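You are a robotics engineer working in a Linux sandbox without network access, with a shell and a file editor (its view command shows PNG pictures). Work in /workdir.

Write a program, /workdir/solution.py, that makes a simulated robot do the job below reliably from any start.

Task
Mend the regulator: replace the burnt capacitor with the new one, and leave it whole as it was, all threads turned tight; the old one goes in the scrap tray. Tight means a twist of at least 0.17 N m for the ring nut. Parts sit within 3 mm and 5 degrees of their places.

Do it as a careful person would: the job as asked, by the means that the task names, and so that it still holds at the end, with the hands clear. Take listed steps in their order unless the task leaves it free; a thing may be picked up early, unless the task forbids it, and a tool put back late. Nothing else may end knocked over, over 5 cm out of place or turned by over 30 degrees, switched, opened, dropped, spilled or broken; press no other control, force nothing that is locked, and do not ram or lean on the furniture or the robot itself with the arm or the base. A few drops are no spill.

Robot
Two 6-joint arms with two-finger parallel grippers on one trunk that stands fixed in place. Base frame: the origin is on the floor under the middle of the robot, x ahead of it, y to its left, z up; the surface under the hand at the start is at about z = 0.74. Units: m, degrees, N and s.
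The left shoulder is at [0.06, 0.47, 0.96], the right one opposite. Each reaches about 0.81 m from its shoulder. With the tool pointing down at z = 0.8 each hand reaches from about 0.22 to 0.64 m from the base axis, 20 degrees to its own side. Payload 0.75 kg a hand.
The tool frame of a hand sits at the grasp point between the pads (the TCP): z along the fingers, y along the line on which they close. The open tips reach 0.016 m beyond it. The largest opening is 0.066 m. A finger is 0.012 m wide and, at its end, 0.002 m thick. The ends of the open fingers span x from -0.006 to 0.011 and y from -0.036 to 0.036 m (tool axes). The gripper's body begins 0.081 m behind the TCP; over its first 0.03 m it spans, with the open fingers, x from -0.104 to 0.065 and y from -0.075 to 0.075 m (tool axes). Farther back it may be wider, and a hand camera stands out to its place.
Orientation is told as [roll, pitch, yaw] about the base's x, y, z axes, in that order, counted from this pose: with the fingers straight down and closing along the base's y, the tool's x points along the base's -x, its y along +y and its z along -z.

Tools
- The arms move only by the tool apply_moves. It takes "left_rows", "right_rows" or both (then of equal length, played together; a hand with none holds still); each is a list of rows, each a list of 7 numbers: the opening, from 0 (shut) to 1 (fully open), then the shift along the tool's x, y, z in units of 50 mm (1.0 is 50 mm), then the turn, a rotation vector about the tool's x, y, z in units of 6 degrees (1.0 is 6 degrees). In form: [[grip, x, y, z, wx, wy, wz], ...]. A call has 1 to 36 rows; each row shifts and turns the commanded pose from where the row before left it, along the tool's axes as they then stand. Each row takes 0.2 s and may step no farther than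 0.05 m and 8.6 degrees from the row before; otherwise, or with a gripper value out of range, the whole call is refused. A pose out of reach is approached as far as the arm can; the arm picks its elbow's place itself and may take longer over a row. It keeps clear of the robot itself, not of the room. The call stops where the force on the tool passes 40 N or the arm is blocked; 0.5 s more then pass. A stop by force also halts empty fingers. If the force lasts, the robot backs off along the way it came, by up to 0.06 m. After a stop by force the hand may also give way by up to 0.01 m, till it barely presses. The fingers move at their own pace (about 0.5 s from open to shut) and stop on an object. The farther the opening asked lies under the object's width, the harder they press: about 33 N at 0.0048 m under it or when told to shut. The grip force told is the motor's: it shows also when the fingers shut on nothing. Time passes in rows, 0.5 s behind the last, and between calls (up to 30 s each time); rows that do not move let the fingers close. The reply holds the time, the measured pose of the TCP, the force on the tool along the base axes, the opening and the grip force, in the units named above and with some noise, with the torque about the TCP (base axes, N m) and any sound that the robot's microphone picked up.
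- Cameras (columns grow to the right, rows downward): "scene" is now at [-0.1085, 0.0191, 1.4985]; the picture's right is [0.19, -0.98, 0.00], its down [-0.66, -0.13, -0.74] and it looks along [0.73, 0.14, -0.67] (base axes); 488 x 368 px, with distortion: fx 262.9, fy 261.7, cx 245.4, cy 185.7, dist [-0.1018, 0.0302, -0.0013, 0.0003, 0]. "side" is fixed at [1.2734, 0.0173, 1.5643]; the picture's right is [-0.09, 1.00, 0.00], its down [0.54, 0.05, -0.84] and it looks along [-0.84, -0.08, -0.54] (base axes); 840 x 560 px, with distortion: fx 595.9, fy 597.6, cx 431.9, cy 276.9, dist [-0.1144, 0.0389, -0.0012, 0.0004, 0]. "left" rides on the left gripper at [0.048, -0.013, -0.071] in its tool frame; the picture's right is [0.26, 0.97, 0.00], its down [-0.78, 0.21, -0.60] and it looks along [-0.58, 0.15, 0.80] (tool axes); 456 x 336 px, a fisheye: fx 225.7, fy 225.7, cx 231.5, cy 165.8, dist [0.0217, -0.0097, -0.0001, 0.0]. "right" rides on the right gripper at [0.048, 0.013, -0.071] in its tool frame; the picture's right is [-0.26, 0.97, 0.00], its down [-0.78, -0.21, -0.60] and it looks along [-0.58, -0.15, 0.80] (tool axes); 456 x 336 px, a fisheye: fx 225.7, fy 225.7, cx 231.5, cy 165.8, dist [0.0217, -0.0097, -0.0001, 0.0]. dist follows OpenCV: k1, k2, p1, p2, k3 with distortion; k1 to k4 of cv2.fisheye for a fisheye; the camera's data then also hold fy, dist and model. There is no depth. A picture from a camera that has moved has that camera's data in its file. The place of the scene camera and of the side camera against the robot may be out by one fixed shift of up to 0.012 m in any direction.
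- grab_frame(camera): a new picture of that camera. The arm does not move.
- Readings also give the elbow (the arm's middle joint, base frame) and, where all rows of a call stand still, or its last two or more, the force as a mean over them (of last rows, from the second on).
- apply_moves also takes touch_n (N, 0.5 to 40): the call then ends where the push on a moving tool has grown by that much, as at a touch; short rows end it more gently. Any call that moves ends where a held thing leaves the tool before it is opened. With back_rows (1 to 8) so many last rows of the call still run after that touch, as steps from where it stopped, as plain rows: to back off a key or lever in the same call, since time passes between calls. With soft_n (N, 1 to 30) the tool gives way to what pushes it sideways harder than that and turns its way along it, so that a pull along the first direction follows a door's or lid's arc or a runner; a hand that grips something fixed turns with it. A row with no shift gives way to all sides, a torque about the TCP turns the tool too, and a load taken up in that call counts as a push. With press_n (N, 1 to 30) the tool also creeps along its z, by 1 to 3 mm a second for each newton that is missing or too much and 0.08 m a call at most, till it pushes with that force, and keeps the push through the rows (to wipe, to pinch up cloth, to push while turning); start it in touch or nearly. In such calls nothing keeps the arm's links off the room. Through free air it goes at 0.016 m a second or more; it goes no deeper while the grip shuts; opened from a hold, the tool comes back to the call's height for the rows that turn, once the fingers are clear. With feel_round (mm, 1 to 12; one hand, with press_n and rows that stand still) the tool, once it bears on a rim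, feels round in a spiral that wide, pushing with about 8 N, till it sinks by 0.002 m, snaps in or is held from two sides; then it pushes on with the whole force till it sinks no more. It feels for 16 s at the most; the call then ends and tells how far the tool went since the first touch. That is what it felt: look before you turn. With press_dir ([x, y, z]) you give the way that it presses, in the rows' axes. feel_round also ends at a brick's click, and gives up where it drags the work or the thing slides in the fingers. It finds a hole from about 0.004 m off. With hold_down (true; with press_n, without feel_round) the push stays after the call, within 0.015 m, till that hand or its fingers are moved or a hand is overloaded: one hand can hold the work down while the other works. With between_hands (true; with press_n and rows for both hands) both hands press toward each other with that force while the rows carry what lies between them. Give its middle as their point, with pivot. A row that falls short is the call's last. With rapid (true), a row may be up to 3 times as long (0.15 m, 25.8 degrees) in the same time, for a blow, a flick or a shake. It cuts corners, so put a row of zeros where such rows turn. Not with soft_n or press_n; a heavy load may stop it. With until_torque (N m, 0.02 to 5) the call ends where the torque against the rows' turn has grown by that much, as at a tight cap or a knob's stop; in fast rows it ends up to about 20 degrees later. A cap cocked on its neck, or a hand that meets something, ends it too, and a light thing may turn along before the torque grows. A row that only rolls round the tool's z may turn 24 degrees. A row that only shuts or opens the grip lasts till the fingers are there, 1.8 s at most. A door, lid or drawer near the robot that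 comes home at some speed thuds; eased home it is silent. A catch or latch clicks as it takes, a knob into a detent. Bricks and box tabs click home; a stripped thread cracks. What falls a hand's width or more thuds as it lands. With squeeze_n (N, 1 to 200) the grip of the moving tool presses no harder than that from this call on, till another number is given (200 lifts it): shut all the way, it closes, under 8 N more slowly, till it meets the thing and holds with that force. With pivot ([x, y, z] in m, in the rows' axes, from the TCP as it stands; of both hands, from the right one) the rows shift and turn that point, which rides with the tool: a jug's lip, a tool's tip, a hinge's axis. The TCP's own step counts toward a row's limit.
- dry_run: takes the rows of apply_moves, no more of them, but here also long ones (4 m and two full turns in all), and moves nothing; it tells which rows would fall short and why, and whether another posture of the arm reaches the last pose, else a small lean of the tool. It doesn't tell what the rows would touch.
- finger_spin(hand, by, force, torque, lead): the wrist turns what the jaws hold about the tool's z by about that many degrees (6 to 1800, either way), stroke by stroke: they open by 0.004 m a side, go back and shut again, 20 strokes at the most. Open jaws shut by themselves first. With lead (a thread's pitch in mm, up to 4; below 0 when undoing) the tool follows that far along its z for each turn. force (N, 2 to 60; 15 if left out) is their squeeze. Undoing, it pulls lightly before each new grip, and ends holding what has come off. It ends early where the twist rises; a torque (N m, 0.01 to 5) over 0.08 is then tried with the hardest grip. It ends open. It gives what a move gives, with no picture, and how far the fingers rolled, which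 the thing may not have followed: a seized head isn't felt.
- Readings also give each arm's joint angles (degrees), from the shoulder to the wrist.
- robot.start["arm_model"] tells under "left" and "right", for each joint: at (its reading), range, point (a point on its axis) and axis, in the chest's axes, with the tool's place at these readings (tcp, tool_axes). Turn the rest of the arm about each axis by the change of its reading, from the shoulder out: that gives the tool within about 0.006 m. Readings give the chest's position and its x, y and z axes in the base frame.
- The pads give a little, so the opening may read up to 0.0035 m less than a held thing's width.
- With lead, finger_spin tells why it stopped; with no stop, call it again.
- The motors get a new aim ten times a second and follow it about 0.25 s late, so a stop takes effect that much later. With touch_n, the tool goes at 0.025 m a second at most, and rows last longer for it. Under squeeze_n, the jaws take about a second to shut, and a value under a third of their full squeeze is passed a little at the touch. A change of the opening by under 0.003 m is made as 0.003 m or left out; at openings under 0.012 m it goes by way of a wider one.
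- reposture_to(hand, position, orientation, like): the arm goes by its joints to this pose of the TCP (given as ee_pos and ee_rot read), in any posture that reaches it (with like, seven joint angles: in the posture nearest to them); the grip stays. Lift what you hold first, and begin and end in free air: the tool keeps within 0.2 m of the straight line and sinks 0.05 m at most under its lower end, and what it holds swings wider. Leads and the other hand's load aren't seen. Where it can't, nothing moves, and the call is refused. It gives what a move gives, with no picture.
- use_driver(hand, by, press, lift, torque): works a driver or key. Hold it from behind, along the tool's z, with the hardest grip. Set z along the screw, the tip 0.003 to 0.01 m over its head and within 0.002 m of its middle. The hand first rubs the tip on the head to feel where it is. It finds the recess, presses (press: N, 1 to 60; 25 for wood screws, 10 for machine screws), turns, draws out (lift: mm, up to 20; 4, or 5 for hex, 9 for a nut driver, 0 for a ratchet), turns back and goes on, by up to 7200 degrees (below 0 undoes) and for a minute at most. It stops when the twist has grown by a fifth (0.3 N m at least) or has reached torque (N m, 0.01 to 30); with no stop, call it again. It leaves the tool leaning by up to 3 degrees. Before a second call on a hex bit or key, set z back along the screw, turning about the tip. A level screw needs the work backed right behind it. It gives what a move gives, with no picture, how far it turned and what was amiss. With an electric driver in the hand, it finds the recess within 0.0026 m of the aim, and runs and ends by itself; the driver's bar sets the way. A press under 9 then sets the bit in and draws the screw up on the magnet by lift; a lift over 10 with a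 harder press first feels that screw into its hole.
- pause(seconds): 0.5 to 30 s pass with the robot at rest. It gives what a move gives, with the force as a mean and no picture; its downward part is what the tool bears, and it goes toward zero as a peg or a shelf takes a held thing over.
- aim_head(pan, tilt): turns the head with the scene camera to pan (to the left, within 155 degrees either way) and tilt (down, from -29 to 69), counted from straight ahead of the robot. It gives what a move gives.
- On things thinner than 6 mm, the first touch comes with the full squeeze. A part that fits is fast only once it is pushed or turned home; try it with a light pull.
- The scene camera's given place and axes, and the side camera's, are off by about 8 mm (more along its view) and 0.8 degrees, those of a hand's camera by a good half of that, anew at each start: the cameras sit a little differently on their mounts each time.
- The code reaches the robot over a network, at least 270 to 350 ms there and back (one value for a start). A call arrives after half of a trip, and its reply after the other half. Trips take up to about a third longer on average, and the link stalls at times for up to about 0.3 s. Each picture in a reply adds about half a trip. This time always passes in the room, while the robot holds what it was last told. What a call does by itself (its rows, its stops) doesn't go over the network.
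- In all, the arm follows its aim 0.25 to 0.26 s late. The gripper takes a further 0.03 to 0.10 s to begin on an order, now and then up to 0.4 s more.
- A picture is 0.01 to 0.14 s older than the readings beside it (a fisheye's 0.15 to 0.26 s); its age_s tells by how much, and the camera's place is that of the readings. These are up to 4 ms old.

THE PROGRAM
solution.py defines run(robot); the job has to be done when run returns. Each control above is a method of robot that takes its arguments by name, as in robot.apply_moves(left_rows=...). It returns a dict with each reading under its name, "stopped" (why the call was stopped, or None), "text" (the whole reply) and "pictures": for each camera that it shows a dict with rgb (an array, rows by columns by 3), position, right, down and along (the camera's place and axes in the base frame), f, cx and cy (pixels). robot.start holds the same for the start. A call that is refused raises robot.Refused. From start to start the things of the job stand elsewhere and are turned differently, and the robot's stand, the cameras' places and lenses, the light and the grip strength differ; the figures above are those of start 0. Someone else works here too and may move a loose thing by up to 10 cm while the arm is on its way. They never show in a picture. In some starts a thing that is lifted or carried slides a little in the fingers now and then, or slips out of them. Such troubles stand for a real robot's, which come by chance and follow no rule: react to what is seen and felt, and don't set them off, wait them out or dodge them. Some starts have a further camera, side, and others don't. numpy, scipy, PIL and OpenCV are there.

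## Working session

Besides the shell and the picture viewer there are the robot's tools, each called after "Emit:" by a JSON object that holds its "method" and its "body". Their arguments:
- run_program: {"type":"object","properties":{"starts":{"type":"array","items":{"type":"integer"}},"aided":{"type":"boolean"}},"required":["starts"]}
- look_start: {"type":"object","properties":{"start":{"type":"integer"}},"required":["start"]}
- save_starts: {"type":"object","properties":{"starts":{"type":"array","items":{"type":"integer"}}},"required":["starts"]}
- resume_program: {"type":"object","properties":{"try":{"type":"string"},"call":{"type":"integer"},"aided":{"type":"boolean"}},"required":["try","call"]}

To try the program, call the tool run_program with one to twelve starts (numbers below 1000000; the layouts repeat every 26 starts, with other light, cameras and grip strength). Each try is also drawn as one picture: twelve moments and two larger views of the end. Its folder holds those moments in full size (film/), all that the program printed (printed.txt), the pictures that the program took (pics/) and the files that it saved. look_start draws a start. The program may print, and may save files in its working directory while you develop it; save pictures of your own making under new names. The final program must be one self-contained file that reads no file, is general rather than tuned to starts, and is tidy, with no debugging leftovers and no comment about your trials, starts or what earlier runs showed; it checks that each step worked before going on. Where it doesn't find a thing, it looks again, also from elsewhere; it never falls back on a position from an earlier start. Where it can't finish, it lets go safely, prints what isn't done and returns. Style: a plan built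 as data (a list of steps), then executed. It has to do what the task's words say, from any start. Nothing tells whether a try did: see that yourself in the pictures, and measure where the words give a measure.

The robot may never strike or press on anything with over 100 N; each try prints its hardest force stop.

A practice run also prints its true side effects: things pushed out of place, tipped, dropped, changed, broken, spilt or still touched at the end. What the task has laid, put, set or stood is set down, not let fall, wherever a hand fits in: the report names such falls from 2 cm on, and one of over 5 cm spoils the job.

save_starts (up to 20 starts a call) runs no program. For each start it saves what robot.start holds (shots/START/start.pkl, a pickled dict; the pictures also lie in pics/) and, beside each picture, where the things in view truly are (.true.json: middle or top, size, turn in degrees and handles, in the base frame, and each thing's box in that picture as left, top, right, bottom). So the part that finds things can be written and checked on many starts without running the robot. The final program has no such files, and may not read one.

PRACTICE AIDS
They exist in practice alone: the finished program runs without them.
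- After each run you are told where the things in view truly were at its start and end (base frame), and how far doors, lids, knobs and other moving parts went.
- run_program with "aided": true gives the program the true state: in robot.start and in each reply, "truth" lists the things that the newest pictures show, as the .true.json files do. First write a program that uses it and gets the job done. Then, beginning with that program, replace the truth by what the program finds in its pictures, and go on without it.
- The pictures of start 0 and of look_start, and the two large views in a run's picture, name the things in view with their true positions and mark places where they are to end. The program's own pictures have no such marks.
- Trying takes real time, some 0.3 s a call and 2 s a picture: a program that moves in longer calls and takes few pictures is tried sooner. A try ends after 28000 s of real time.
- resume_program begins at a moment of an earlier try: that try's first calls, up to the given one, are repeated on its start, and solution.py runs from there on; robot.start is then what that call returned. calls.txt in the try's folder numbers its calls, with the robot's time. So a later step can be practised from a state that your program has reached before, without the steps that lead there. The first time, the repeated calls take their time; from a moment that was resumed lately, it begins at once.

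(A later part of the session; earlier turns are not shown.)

View /workdir/v/a.png

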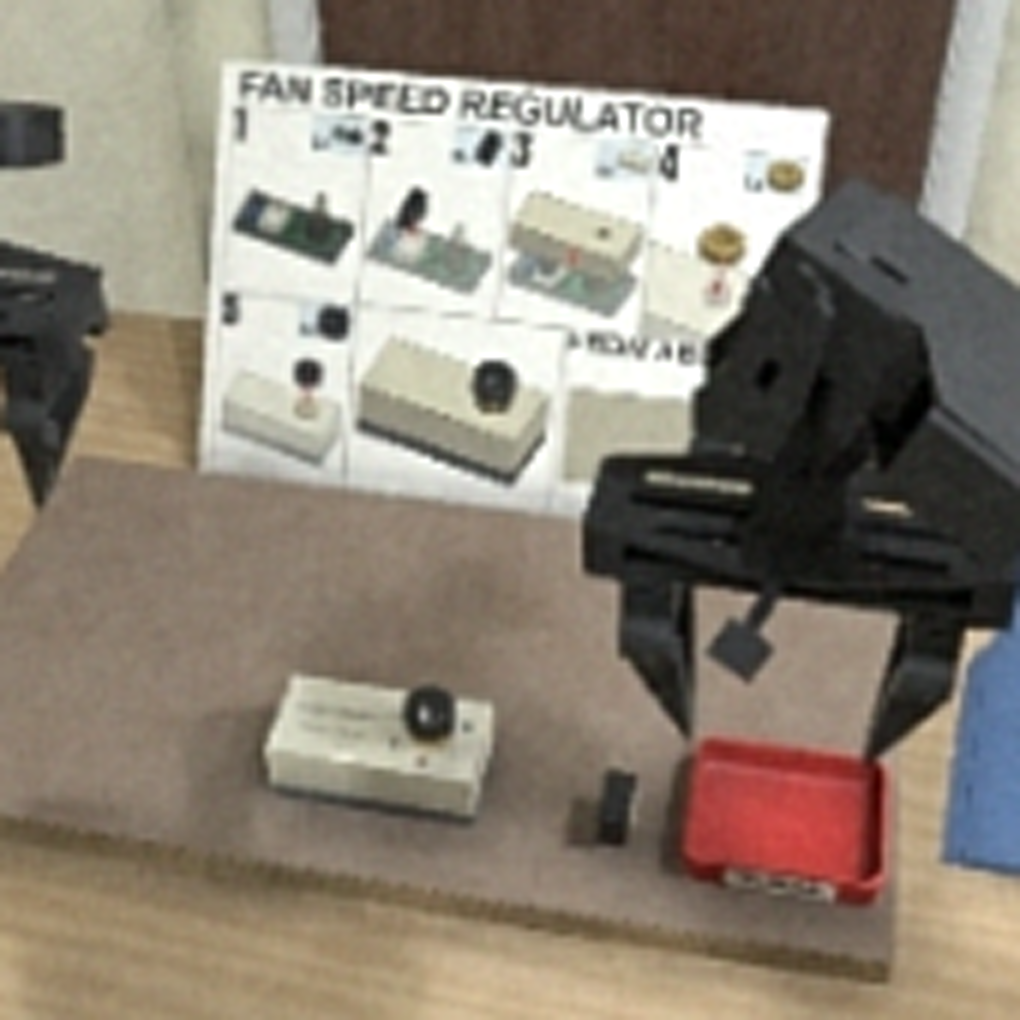

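View /workdir/v/b.png

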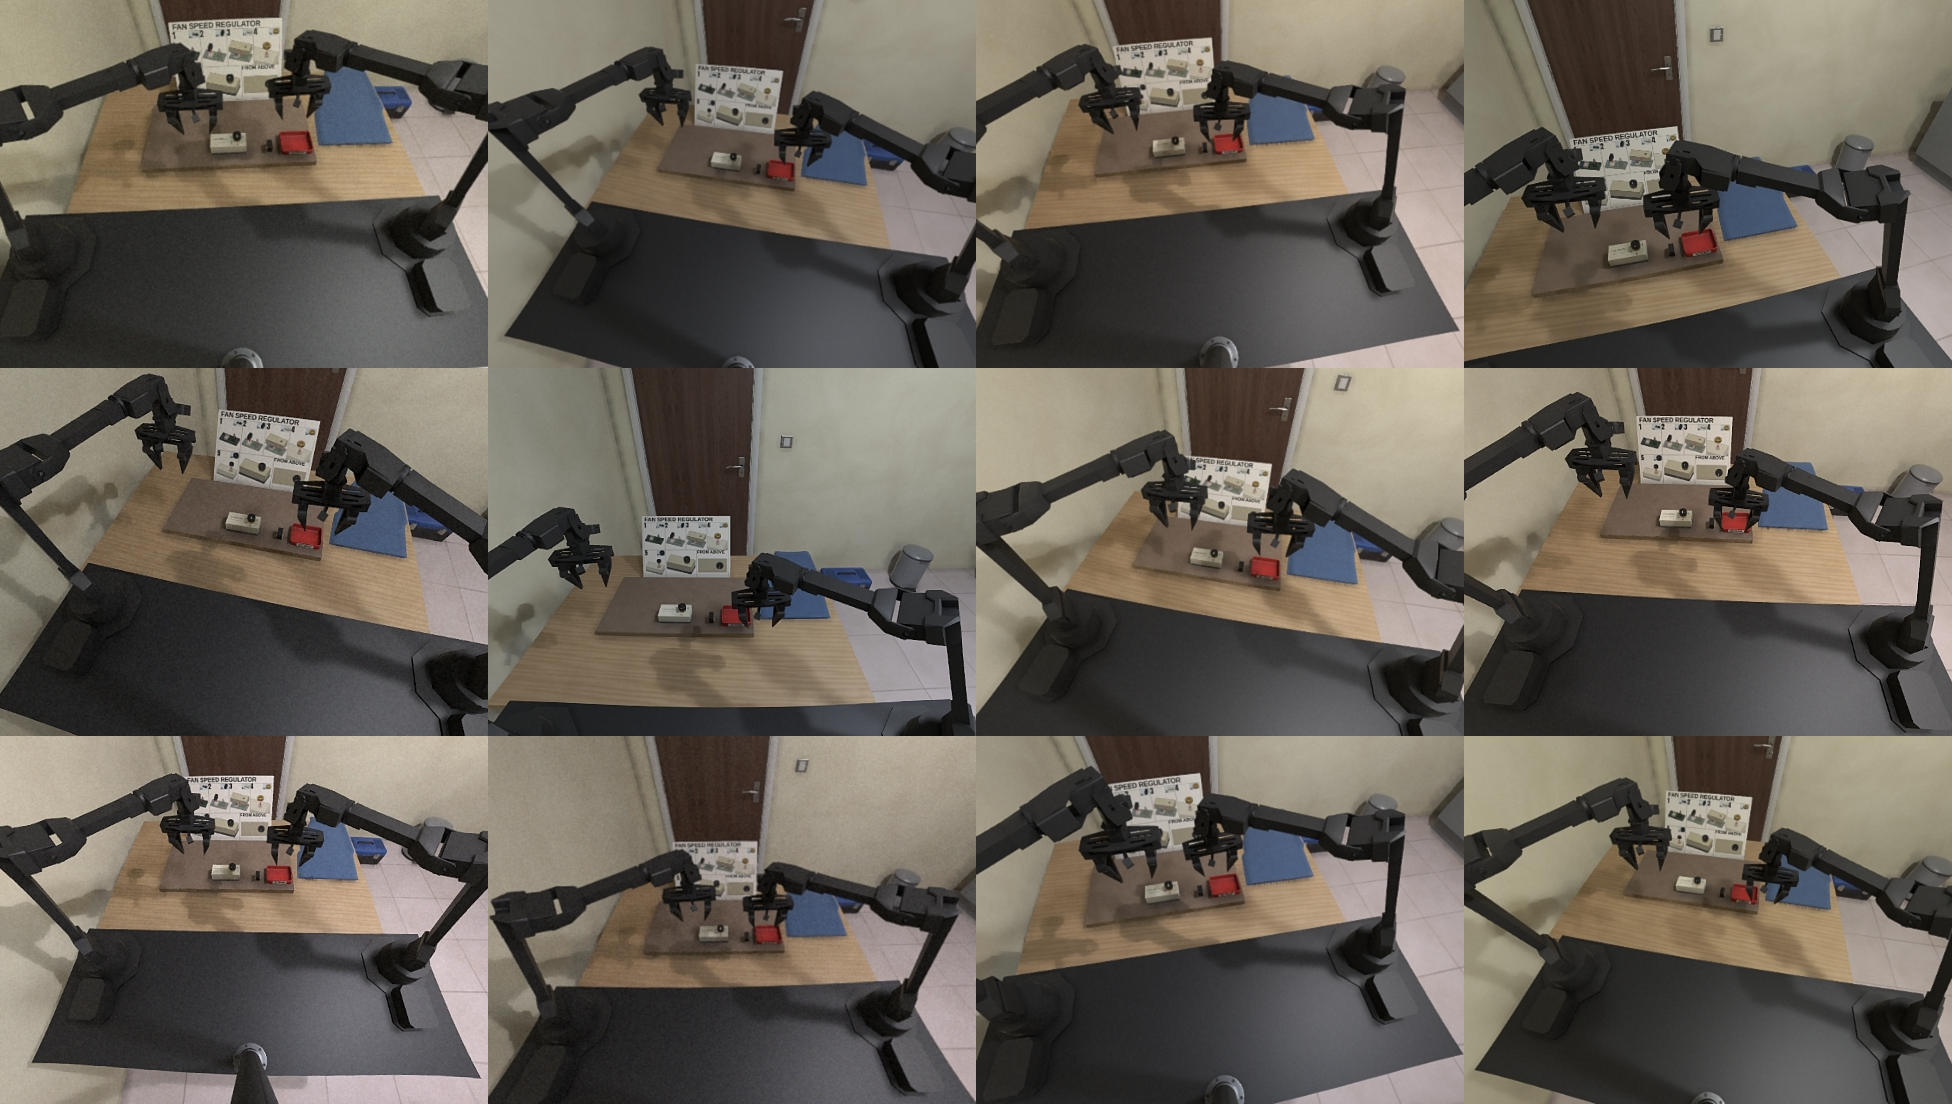

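```bash
mkdir -p /workdir/dev && cd /workdir/dev && cat > lib0.py <<'EOF'
import numpy as np, cv2, pickle, time
from scipy.spatial.transform import Rotation as Rot
DOWN = np.diag([-1.0, 1.0, -1.0])
def rpy2R(rpy): return Rot.from_euler('xyz', rpy, degrees=True).as_matrix() @ DOWN
def R2rpy(R): return Rot.from_matrix(R @ DOWN).as_euler('xyz', degrees=True)
def pose(r, hand): return np.array(r[hand+'_ee_pos'], float), rpy2R(r[hand+'_ee_rot'])
def rows_to(p0, R0, p1, R1, grip, step=0.03, turn=6.0, nmin=1):
    rv = Rot.from_matrix(R0.T @ R1).as_rotvec()
    n = int(max(nmin, np.ceil(np.linalg.norm(p1-p0)/step), np.ceil(np.degrees(np.linalg.norm(rv))/turn)))
    rows = []; R = R0
    for i in range(n):
        d = R.T @ (p1-p0)/n
        rows.append([grip, *(d/0.05), *(np.degrees(rv)/n/6)])
        R = R @ Rot.from_rotvec(rv/n).as_matrix()
    return [[float(v) for v in r] for r in rows]
LOG = []
class H:
    def __init__(s, robot, hand):
        s.robot, s.hand = robot, hand
        s.r = robot.start
        s.p, s.R = pose(s.r, hand); s.g = min(1.0, s.r[hand+'_width']/0.066)
    def rec(s, r, tag=''):
        s.r = r
        p, R = pose(r, s.hand)
        print(f"[{tag}] t={r['time_s']} cmd {np.round(s.p,4)} {np.round(R2rpy(s.R),1)} got {p} {r[s.hand+'_ee_rot']} d={np.round((p-s.p)*1000,1)} F={r[s.hand+'_wrist_force']} T={r[s.hand+'_ft_torque']} w={r[s.hand+'_width']} gf={r[s.hand+'_grasp_force']} q={r[s.hand+'_joint angles']} stop={r['stopped']} pics={list(r.get('pictures',{}))}")
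        LOG.append((tag, s.hand, s.p.copy(), s.R.copy(), r))
        return r
    def go(s, p=None, R=None, g=None, step=0.03, turn=6.0, nmin=1, tag='go', **kw):
        p = s.p if p is None else np.array(p, float); R = s.R if R is None else R
        if g is not None: s.g = g
        rows = rows_to(s.p, s.R, p, R, s.g, step, turn, nmin)
        s.p, s.R = p, R
        for i in range(0, len(rows), 36):
            r = s.robot.apply_moves(**{s.hand+'_rows': rows[i:i+36]}, **kw)
        return s.rec(r, tag)
    def shot(s, tag, cam=None):
        r = s.robot.grab_frame(camera=cam or s.hand)
        LOG.append((tag, s.hand, s.p.copy(), s.R.copy(), r))
        return r
def dump():
    pickle.dump(LOG, open('log.pkl', 'wb'))
EOF
cat > e1.py <<'EOF'
def run(robot):
    L = H(robot, 'left')
    try:
        r = L.go([0.40, 0.30, 1.0], rpy2R([0,0,0])); print(r['text']); print(r.keys())
        r = L.shot('a'); print(r['text']); print(r.keys())
        L.go(nmin=3); L.go(nmin=3)
        L.go([0.55, 0.215, 0.95], rpy2R([0,-30,0])); L.shot('leaflet')
        L.go([0.62, 0.30, 0.93], rpy2R([0,-30,0])); L.shot('leaflet')
        L.go([0.62, 0.13, 0.93], rpy2R([0,-30,0])); L.shot('leaflet')
        L.go([0.442, 0.215, 0.92], rpy2R([0,0,0])); L.shot('reg')
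        L.go([0.442, 0.185, 0.88], rpy2R([0,0,0])); L.shot('reg')
        L.go([0.42, 0.185, 0.87], rpy2R([0,0,0])); L.shot('reg')
        L.go([0.40, 0.20, 0.85], rpy2R([0,0,0])); L.shot('reg')
        L.go([0.427, 0.075, 0.87], rpy2R([0,0,0])); L.shot('cap')
        L.go([0.41, 0.075, 0.83], rpy2R([0,0,0])); L.shot('cap')
        L.go([0.41, 0.075, 0.88], rpy2R([0,0,0]))
        L.go([0.442, 0.215, 0.88], rpy2R([0,0,-90])); L.shot('reg')
        L.go(g=0, nmin=5); L.shot('shut')
    finally:
        dump()
EOF
cat lib0.py e1.py > ../solution.py
```

```text
(no output)
```

Emit:
{"method": "run_program", "body": {"starts": [0], "aided": true}}

```text
start 0: the program ran to its end; ended at 32 s after 27 calls; force stops 0; side effects: none; picture: runs/003_start0/film.png
truly, at the start (base frame, m): regulator cover middle [0.442, 0.215, 0.79], turned -90.0 degrees; new capacitor middle [0.427, 0.075, 0.781], turned -90.0 degrees; ring nut middle [0.442, 0.185, 0.81], turned -90.0 degrees; speed knob middle [0.442, 0.185, 0.825], turned -90.0 degrees; scrap tray top [0.442, -0.02, 0.768], turned -90.0 degrees; scrap tray middle [0.442, -0.02, 0.776], turned -90.0 degrees; regulator base middle [0.442, 0.215, 0.795], turned -90.0 degrees; brown job board middle [0.527, 0.215, 0.755], turned -90.0 degrees
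truly, at the end (base frame, m): regulator cover middle [0.442, 0.215, 0.79], turned -90.0 degrees; new capacitor middle [0.427, 0.075, 0.781], turned -90.0 degrees; ring nut middle [0.442, 0.185, 0.81], turned -90.0 degrees; speed knob middle [0.442, 0.185, 0.825], turned -90.0 degrees; scrap tray top [0.442, -0.02, 0.768], turned -90.0 degrees; regulator base middle [0.442, 0.215, 0.795], turned -90.0 degrees; brown job board middle [0.527, 0.215, 0.755], turned -90.0 degrees; scrap tray middle [0.442, -0.02, 0.776], turned -90.0 degrees; leaflet middle [0.797, 0.215, 0.873], turned -90.0 degrees
.] got [0.6173 0.3023 0.9281] [0.4, -29.3, 0.1] d=[-2.7  2.3 -1.9] F=[-13.8, 3.8, 0.5] T=[0.22, 0.3, 0.06] w=0.066 gf=0.1 q=[20.2, 30.3, 0.0, 76.5, -14.0, 46.5, 27.6] stop=None pics=[]
[go] t=11.6 cmd [0.62 0.13 0.93] [  0. -30.   0.] got [0.62   0.128  0.9264] [0.4, -29.6, -0.6] d=[ 0.  -2.  -3.6] F=[-19.7, 15.1, -2.8] T=[-0.26, -0.14, -0.09] w=0.066 gf=0.0 q=[36.6, 52.6, 0.0, 36.4, -18.6, 67.6, 39.5] stop=None pics=[]
[go] t=14.3 cmd [0.442 0.215 0.92 ] [0. 0. 0.] got [0.4439 0.2113 0.9128] [1.0, 0.2, 0.0] d=[ 1.9 -3.7 -7.2] F=[12.7, -8.8, -1.7] T=[-0.14, -0.38, -0.07] w=0.066 gf=0.1 q=[34.3, 25.0, 0.0, 83.3, -0.7, 72.4, 34.4] stop=None pics=[]
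[go] t=16.0 cmd [0.442 0.185 0.88 ] [0. 0. 0.] got [0.439  0.1862 0.8799] [0.8, 0.3, 0.1] d=[-3.   1.2 -0.1] F=[-9.4, 8.1, 0.4] T=[0.27, 0.21, 0.01] w=0.066 gf=0.0 q=[37.0, 29.2, 0.0, 83.0, -0.4, 68.6, 37.3] stop=None pics=[]
[go] t=17.5 cmd [0.42  0.185 0.87 ] [0. 0. 0.] got [0.4188 0.1844 0.8597] [1.2, 0.9, 0.1] d=[ -1.2  -0.6 -10.3] F=[12.6, -9.0, -1.5] T=[0.22, 0.22, -0.04] w=0.066 gf=0.1 q=[38.7, 28.6, 0.0, 88.2, -0.4, 64.7, 38.9] stop=None pics=[]
[go] t=19.2 cmd [0.4  0.2  0.85] [0. 0. 0.] got [0.399  0.2009 0.8411] [1.2, 0.8, 0.2] d=[-1.   0.9 -8.9] F=[10.9, -9.0, -4.3] T=[0.24, 0.23, -0.04] w=0.066 gf=0.0 q=[38.6, 26.1, 0.0, 96.7, -0.4, 58.6, 39.0] stop=None pics=[]
[go] t=21.6 cmd [0.427 0.075 0.87 ] [0. 0. 0.] got [0.4278 0.0775 0.8702] [0.6, 0.0, 0.1] d=[0.8 2.5 0.2] F=[-11.9, 13.6, -0.2] T=[-0.26, -0.22, -0.01] w=0.066 gf=0.0 q=[47.0, 42.8, 0.0, 60.6, -0.4, 77.0, 47.2] stop=None pics=[]
[go] t=23.3 cmd [0.41  0.075 0.83 ] [0. 0. 0.] got [0.4123 0.076  0.8349] [0.3, -0.3, 0.0] d=[2.3 1.  4.9] F=[1.0, -1.7, 4.5] T=[0.3, 0.12, -0.06] w=0.066 gf=0.1 q=[48.4, 42.8, 0.0, 67.7, -0.4, 69.5, 48.4] stop=None pics=[]
[go] t=24.9 cmd [0.41  0.075 0.88 ] [0. 0. 0.] got [0.4094 0.0788 0.8641] [1.8, 1.0, 0.0] d=[ -0.6   3.8 -15.9] F=[0.5, -0.8, -7.3] T=[-0.18, -0.27, -0.04] w=0.066 gf=0.1 q=[48.4, 41.3, 0.0, 64.6, -0.4, 76.1, 48.4] stop=None pics=[]
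[go] t=28.9 cmd [0.442 0.215 0.88 ] [  0.   0. -90.] got [0.4406 0.2147 0.8718] [-1.0, 1.0, -89.9] d=[-1.4 -0.3 -8.2] F=[12.8, -9.6, -2.7] T=[0.16, 0.33, 0.04] w=0.066 gf=0.0 q=[34.0, 27.5, 0.0, 87.6, -0.3, 66.3, -55.9] stop=None pics=[]
[go] t=31.6 cmd [0.442 0.215 0.88 ] [  0.   0. -90.] got [0.4403 0.2151 0.8717] [-1.0, 0.9, -90.1] d=[-1.7  0.1 -8.3] F=[12.4, -8.8, -2.2] T=[0.19, 0.24, 0.05] w=0.0 gf=25.6 q=[33.9, 27.4, 0.0, 87.8, -0.3, 66.2, -56.1] stop=None pics=[]
```

```bash
cd /workdir; ls -R runs/003_start0; cut -c1-400 runs/003_start0/printed.txt | head -70; cat runs/003_start0/calls.txt | cut -c1-200 | head
```

```text
runs/003_start0:
calls.txt
film
film.png
log.pkl
pics
printed.txt
solution.py

runs/003_start0/film:
00_0s.png
01_7s.png
02_7s.png
03_14s.png
04_14s.png
05_19s.png
06_19s.png
07_25s.png
08_25s.png
09_32s.png
10_32s.png
11_32s.png

runs/003_start0/pics:
000_left.json
000_left.png
000_right.json
000_right.png
000_scene.json
000_scene.png
000_side.json
000_side.png
002_left.json
002_left.png
007_left.json
007_left.png
009_left.json
009_left.png
011_left.json
011_left.png
014_left.json
014_left.png
016_left.json
016_left.png
018_left.json
018_left.png
020_left.json
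020_left.png
023_left.json
023_left.png
025_left.json
025_left.png
029_left.json
029_left.png
032_left.json
032_left.png
[go] t=1.5 cmd [0.4 0.3 1. ] [0. 0. 0.] got [0.3962 0.3036 1.002 ] [0.3, 0.4, 0.1] d=[-3.8  3.6  2. ] F=[-9.3, 4.5, -2.5] T=[0.1, 0.33, -0.01] w=0.066 gf=0.1 q=[26.4, 4.2, 0.0, 96.0, 0.0, 80.3, 26.4] stop=None pics=[]
time_s: 1.5
left_ee_pos: [0.3962, 0.3036, 1.002]
left_ee_rot: [0.3, 0.4, 0.1]
left_wrist_force: [-9.3, 4.5, -2.5]
left_ft_torque: [0.1, 0.33, -0.01]
left_width: 0.066
left_grasp_force: 0.1
left_joint angles: [26.4, 4.2, 0.0, 96.0, 0.0, 80.3, 26.4]
left_elbow: [0.1331, 0.4341, 1.2551]
right_ee_pos: [0.2891, 0.0056, 1.0366]
right_ee_rot: [-0.9, 0.3, 0.1]
right_wrist_force: [-3.7, -10.3, -4.9]
right_ft_torque: [0.23, 0.0, 0.04]
right_width: 0.066
right_grasp_force: 0.1
right_joint angles: [64.3, 42.7, 0.0, 28.6, -0.1, 109.7, 64.1]
right_elbow: [0.1669, -0.2469, 1.1401]
left joints allow a turn about the tool's z of: [200.0, -140.0]
chest position: [-0.0002, -0.0001, 0.96]
chest axes: [[1.0, 0.0, 0.0], [0.0, 1.0, 0.0], [0.0, 0.0, 1.0]]
head pan, tilt: [11.0, 41.9]
dict_keys(['stopped', 'text', 'time_s', 'left_ee_pos', 'left_ee_rot', 'left_wrist_force', 'left_ft_torque', 'left_width', 'left_grasp_force', 'left_joint angles', 'left_elbow', 'right_ee_pos', 'right_ee_rot', 'right_wrist_force', 'right_ft_torque', 'right_width', 'right_grasp_force', 'right_joint angles', 'right_elbow', "left joints allow a turn about the tool's z of", 'chest position', 'chest axe
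taken
dict_keys(['stopped', 'text', 'taken', 'truth', 'pictures'])
[go] t=3.4 cmd [0.4 0.3 1. ] [0. 0. 0.] got [0.3971 0.3032 1.0018] [0.2, 0.3, 0.1] d=[-2.9  3.2  1.8] F=[-8.5, 4.2, -1.3] T=[0.1, 0.34, -0.01] w=0.066 gf=0.1 q=[26.4, 4.4, 0.0, 95.8, 0.0, 80.2, 26.5] stop=None pics=[]
[go] t=4.8 cmd [0.4 0.3 1. ] [0. 0. 0.] got [0.3974 0.303  1.0019] [0.2, 0.3, 0.1] d=[-2.6  3.   1.9] F=[-9.0, 4.4, -1.5] T=[0.12, 0.3, -0.02] w=0.066 gf=0.0 q=[26.4, 4.4, 0.0, 95.7, 0.0, 80.2, 26.5] stop=None pics=[]
[go] t=7.0 cmd [0.55  0.215 0.95 ] [  0. -30.   0.] got [0.5494 0.2187 0.9481] [0.5, -29.2, 0.0] d=[-0.6  3.7 -1.9] F=[-10.1, 7.4, -0.5] T=[0.12, 0.31, 0.14] w=0.066 gf=0.1 q=[32.8, 24.6, 0.0, 82.0, -20.6, 50.5, 43.0] stop=None pics=[]
[go] t=9.1 cmd [0.62 0.3  0.93] [  0. -30.   0.] got [0.6173 0.3023 0.9281] [0.4, -29.3, 0.1] d=[-2.7  2.3 -1.9] F=[-13.8, 3.8, 0.5] T=[0.22, 0.3, 0.06] w=0.066 gf=0.1 q=[20.2, 30.3, 0.0, 76.5, -14.0, 46.5, 27.6] stop=None pics=[]
[go] t=11.6 cmd [0.62 0.13 0.93] [  0. -30.   0.] got [0.62   0.128  0.9264] [0.4, -29.6, -0.6] d=[ 0.  -2.  -3.6] F=[-19.7, 15.1, -2.8] T=[-0.26, -0.14, -0.09] w=0.066 gf=0.0 q=[36.6, 52.6, 0.0, 36.4, -18.6, 67.6, 39.5] stop=None pics=[]
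[go] t=14.3 cmd [0.442 0.215 0.92 ] [0. 0. 0.] got [0.4439 0.2113 0.9128] [1.0, 0.2, 0.0] d=[ 1.9 -3.7 -7.2] F=[12.7, -8.8, -1.7] T=[-0.14, -0.38, -0.07] w=0.066 gf=0.1 q=[34.3, 25.0, 0.0, 83.3, -0.7, 72.4, 34.4] stop=None pics=[]
[go] t=16.0 cmd [0.442 0.185 0.88 ] [0. 0. 0.] got [0.439  0.1862 0.8799] [0.8, 0.3, 0.1] d=[-3.   1.2 -0.1] F=[-9.4, 8.1, 0.4] T=[0.27, 0.21, 0.01] w=0.066 gf=0.0 q=[37.0, 29.2, 0.0, 83.0, -0.4, 68.6, 37.3] stop=None pics=[]
[go] t=17.5 cmd [0.42  0.185 0.87 ] [0. 0. 0.] got [0.4188 0.1844 0.8597] [1.2, 0.9, 0.1] d=[ -1.2  -0.6 -10.3] F=[12.6, -9.0, -1.5] T=[0.22, 0.22, -0.04] w=0.066 gf=0.1 q=[38.7, 28.6, 0.0, 88.2, -0.4, 64.7, 38.9] stop=None pics=[]
[go] t=19.2 cmd [0.4  0.2  0.85] [0. 0. 0.] got [0.399  0.2009 0.8411] [1.2, 0.8, 0.2] d=[-1.   0.9 -8.9] F=[10.9, -9.0, -4.3] T=[0.24, 0.23, -0.04] w=0.066 gf=0.0 q=[38.6, 26.1, 0.0, 96.7, -0.4, 58.6, 39.0] stop=None pics=[]
[go] t=21.6 cmd [0.427 0.075 0.87 ] [0. 0. 0.] got [0.4278 0.0775 0.8702] [0.6, 0.0, 0.1] d=[0.8 2.5 0.2] F=[-11.9, 13.6, -0.2] T=[-0.26, -0.22, -0.01] w=0.066 gf=0.0 q=[47.0, 42.8, 0.0, 60.6, -0.4, 77.0, 47.2] stop=None pics=[]
[go] t=23.3 cmd [0.41  0.075 0.83 ] [0. 0. 0.] got [0.4123 0.076  0.8349] [0.3, -0.3, 0.0] d=[2.3 1.  4.9] F=[1.0, -1.7, 4.5] T=[0.3, 0.12, -0.06] w=0.066 gf=0.1 q=[48.4, 42.8, 0.0, 67.7, -0.4, 69.5, 48.4] stop=None pics=[]
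[go] t=24.9 cmd [0.41  0.075 0.88 ] [0. 0. 0.] got [0.4094 0.0788 0.8641] [1.8, 1.0, 0.0] d=[ -0.6   3.8 -15.9] F=[0.5, -0.8, -7.3] T=[-0.18, -0.27, -0.04] w=0.066 gf=0.1 q=[48.4, 41.3, 0.0, 64.6, -0.4, 76.1, 48.4] stop=None pics=[]
[go] t=28.9 cmd [0.442 0.215 0.88 ] [  0.   0. -90.] got [0.4406 0.2147 0.8718] [-1.0, 1.0, -89.9] d=[-1.4 -0.3 -8.2] F=[12.8, -9.6, -2.7] T=[0.16, 0.33, 0.04] w=0.066 gf=0.0 q=[34.0, 27.5, 0.0, 87.6, -0.3, 66.3, -55.9] stop=None pics=[]
[go] t=31.6 cmd [0.442 0.215 0.88 ] [  0.   0. -90.] got [0.4403 0.2151 0.8717] [-1.0, 0.9, -90.1] d=[-1.7  0.1 -8.3] F=[12.4, -8.8, -2.2] T=[0.19, 0.24, 0.05] w=0.0 gf=25.6 q=[33.9, 27.4, 0.0, 87.8, -0.3, 66.2, -56.1] stop=None pics=[]
1 1.5 s apply_moves
2 1.9 s grab_frame
3 3.4 s apply_moves
4 4.8 s apply_moves
5 7.0 s apply_moves
6 7.3 s grab_frame
7 9.1 s apply_moves
8 9.4 s grab_frame
9 11.6 s apply_moves
10 11.9 s grab_frame
```

```bash
cd /workdir; cat > dev/mont.py <<'EOF'
import sys, cv2, numpy as np
# mont.py out scale cols files...
out, sc, cols = sys.argv[1], float(sys.argv[2]), int(sys.argv[3])
ims = []
for f in sys.argv[4:]:
    im = cv2.resize(cv2.imread(f), None, fx=sc, fy=sc, interpolation=cv2.INTER_CUBIC if sc>1 else cv2.INTER_AREA)
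    cv2.putText(im, f.split('/')[-1], (5, 14), 0, 0.5, (0,255,255), 1); ims.append(im)
h = max(i.shape[0] for i in ims); w = max(i.shape[1] for i in ims)
ims = [cv2.copyMakeBorder(i,0,h-i.shape[0],0,w-i.shape[1],0) for i in ims]
while len(ims) % cols: ims.append(np.zeros_like(ims[0]))
cv2.imwrite(out, np.vstack([np.hstack(ims[i:i+cols]) for i in range(0, len(ims), cols)]))
EOF
P=runs/003_start0/pics; python3 dev/mont.py v/a.png 2 2 $P/007_left.png $P/009_left.png $P/011_left.png $P/014_left.png;  python3 dev/mont.py v/b.png 2 2 $P/016_left.png $P/020_left.png $P/025_left.png $P/032_left.png
```

```text
(no output)
```

View /workdir/v/a.png

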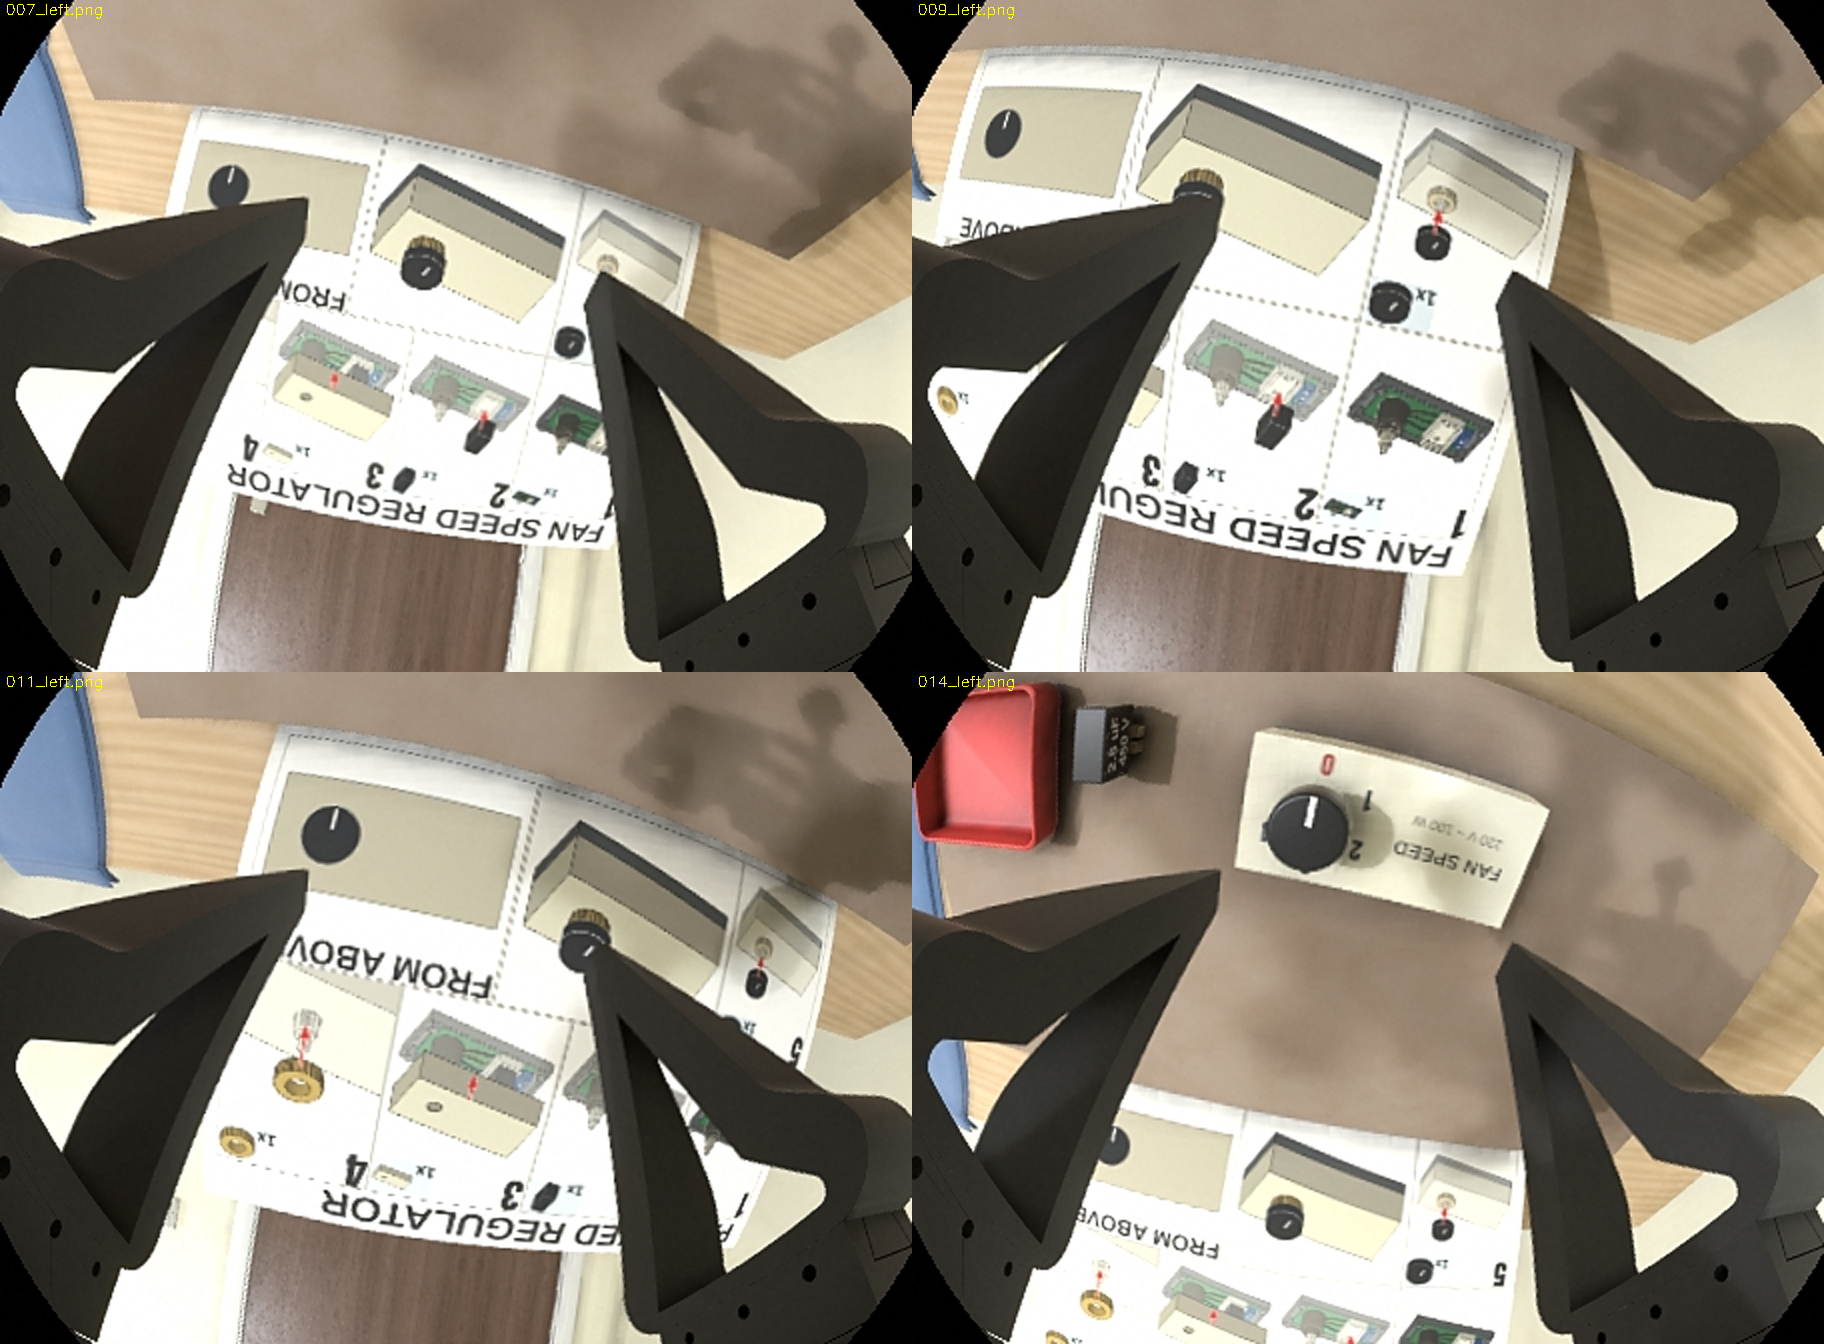

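View /workdir/v/b.png

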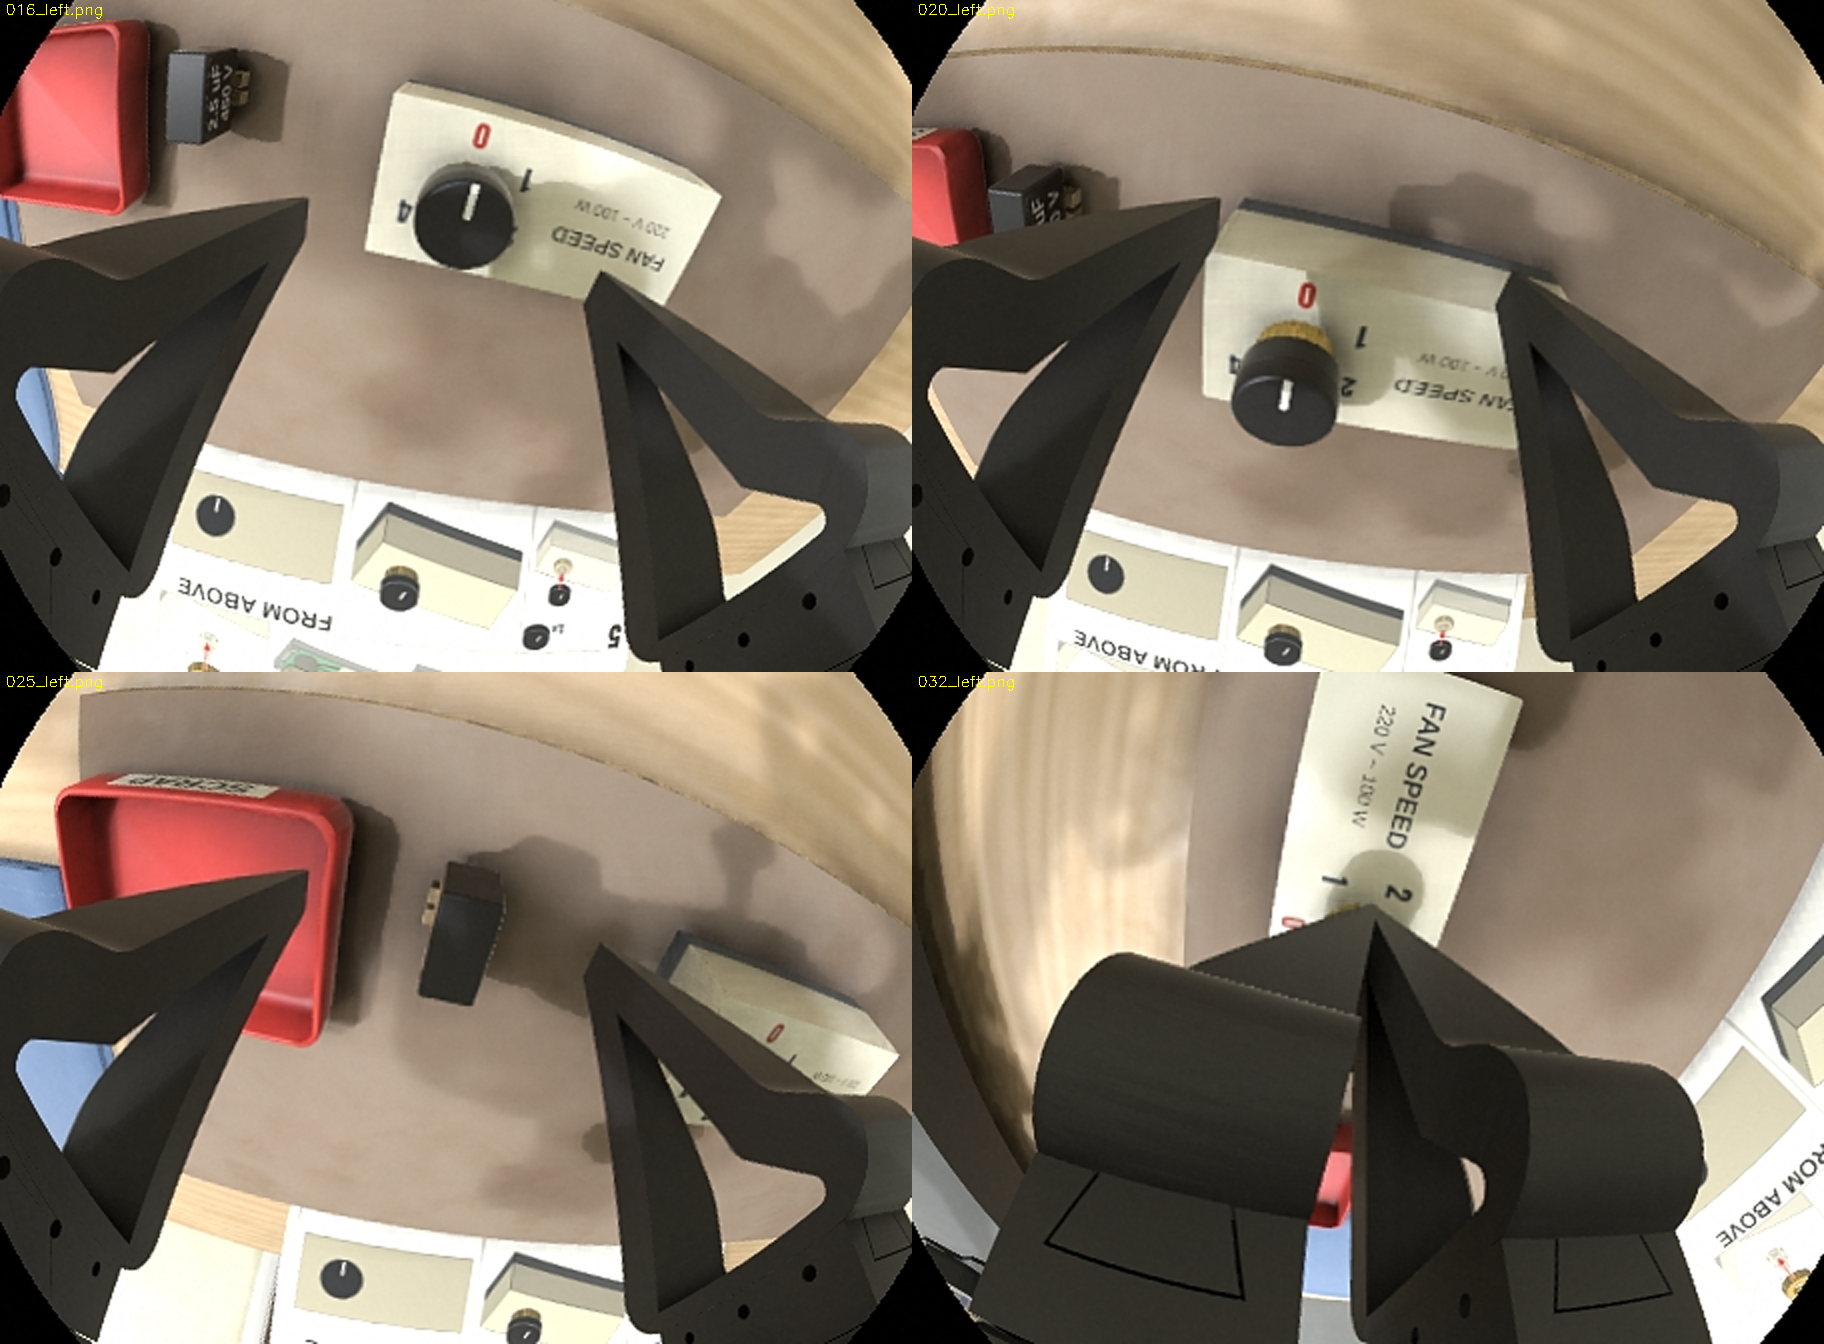

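```bash
cd /workdir/dev; cat > vis0.py <<'EOF'
import numpy as np, cv2, pickle
from scipy.spatial.transform import Rotation as Rot
from scipy.ndimage import map_coordinates
def campose(pic):
    R = np.array([pic['right'], pic['down'], pic['along']], float).T
    u, _, vt = np.linalg.svd(R)
    return np.array(pic['position'], float), u @ vt
def proj_cam(pic, X):
    X = np.asarray(X, float); d = pic['dist']
    if pic['model'] == 'fisheye':
        r = np.hypot(X[...,0], X[...,1]) + 1e-12
        th = np.arctan2(r, X[...,2]); t2 = th*th
        td = th*(1 + t2*(d[0] + t2*(d[1] + t2*(d[2] + t2*d[3]))))
        a, b = X[...,0]*td/r, X[...,1]*td/r
    else:
        x, y = X[...,0]/X[...,2], X[...,1]/X[...,2]; r2 = x*x+y*y
        k = 1 + r2*(d[0] + r2*(d[1] + r2*d[4]))
        a = x*k + 2*d[2]*x*y + d[3]*(r2+2*x*x); b = y*k + d[2]*(r2+2*y*y) + 2*d[3]*x*y
    return np.stack([pic['f']*a + pic['cx'], pic['fy']*b + pic['cy']], -1)
def proj(pic, X, pose=None):
    p, R = pose or campose(pic)
    return proj_cam(pic, (np.asarray(X)-p) @ R)
def seg(a, b, n=30): return np.linspace(a, b, n)
def box(c, s, z0, z1):
    x0,x1,y0,y1 = c[0]-s[0]/2, c[0]+s[0]/2, c[1]-s[1]/2, c[1]+s[1]/2
    C = [(x0,y0),(x1,y0),(x1,y1),(x0,y1)]
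    out=[]
    for i in range(4):
        a,b = C[i],C[(i+1)%4]
        out += [seg([*a,z1],[*b,z1]), seg([*a,z0],[*b,z0]), seg([*a,z0],[*a,z1])]
    return out
def circ(c, r, n=40):
    t = np.linspace(0, 2*np.pi, n); return np.c_[c[0]+r*np.cos(t), c[1]+r*np.sin(t), np.full(n, c[2])]
def draw(pic, curves, pose=None, sc=2, im=None, col=(0,255,0)):
    if im is None: im = cv2.resize(pic['rgb'][:,:,::-1], None, fx=sc, fy=sc, interpolation=cv2.INTER_CUBIC)
    for c in curves:
        uv = (proj(pic, c, pose)+0.5)*sc-0.5
        cv2.polylines(im, [np.round(uv*16).astype(np.int32)], False, col, 1, cv2.LINE_AA, 4)
    return im
EOF
cat > t1.py <<'EOF'
from vis0 import *
L = pickle.load(open('../runs/003_start0/log.pkl','rb'))
pics = [l[4]['pictures']['left'] for l in L if l[4].get('pictures')]
print(len(pics)); print([l[4]['truth'] for l in L if l[4].get('pictures')][4])
cur = box((0.442,0.215),(0.058,0.12),0.775,0.806)+box((0.527,0.215),(0.32,0.6),0.74,0.764)+box((0.427,0.075),(0.036,0.018),0.766,0.797)+[circ((0.442,0.185,0.833),0.015)]
ims=[draw(pics[i],cur) for i in (4,7,9,10)]
cv2.imwrite('../v/a.png', np.vstack([np.hstack(ims[:2]),np.hstack(ims[2:])]))
EOF
python3 t1.py
```

```text
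12
[{'name': 'regulator cover', 'centre': [0.442, 0.215, 0.79], 'size': [0.12, 0.058, 0.031], 'yaw': -90.0, 'tilt': 0, 'foot_top_z': [0.775, 0.806]}, {'name': 'new capacitor', 'centre': [0.427, 0.075, 0.781], 'size': [0.018, 0.036, 0.031], 'yaw': -90.0, 'tilt': 0, 'foot_top_z': [0.766, 0.797]}, {'name': 'ring nut', 'centre': [0.442, 0.185, 0.81], 'size': [0.025, 0.025, 0.009], 'yaw': -90.0, 'tilt': 0, 'foot_top_z': [0.806, 0.815]}, {'name': 'speed knob', 'centre': [0.442, 0.185, 0.825], 'size': [0.03, 0.03, 0.016], 'yaw': -90.0, 'tilt': 0, 'foot_top_z': [0.817, 0.833]}, {'name': 'scrap tray', 'top': [0.442, -0.02, 0.768], 'size': [0.104, 0.084], 'yaw': -90.0}, {'name': 'regulator base', 'centre': [0.442, 0.215, 0.795], 'size': [0.12, 0.058, 0.062], 'yaw': -90.0, 'tilt': 0, 'foot_top_z': [0.764, 0.826]}, {'name': 'brown job board', 'centre': [0.527, 0.215, 0.755], 'size': [0.6, 0.32, 0.031], 'yaw': -90.0, 'tilt': 0, 'foot_top_z': [0.74, 0.771]}, {'name': 'scrap tray', 'centre': [0.442, -0.02, 0.776], 'size': [0.11, 0.09, 0.025], 'yaw': -90.0, 'tilt': 0, 'foot_top_z': [0.764, 0.789]}, {'name': 'leaflet', 'centre': [0.797, 0.215, 0.873], 'size': [0.42, 0.193, 0.265], 'yaw': -90.0, 'tilt': 0, 'foot_top_z': [0.74, 1.005]}]
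```

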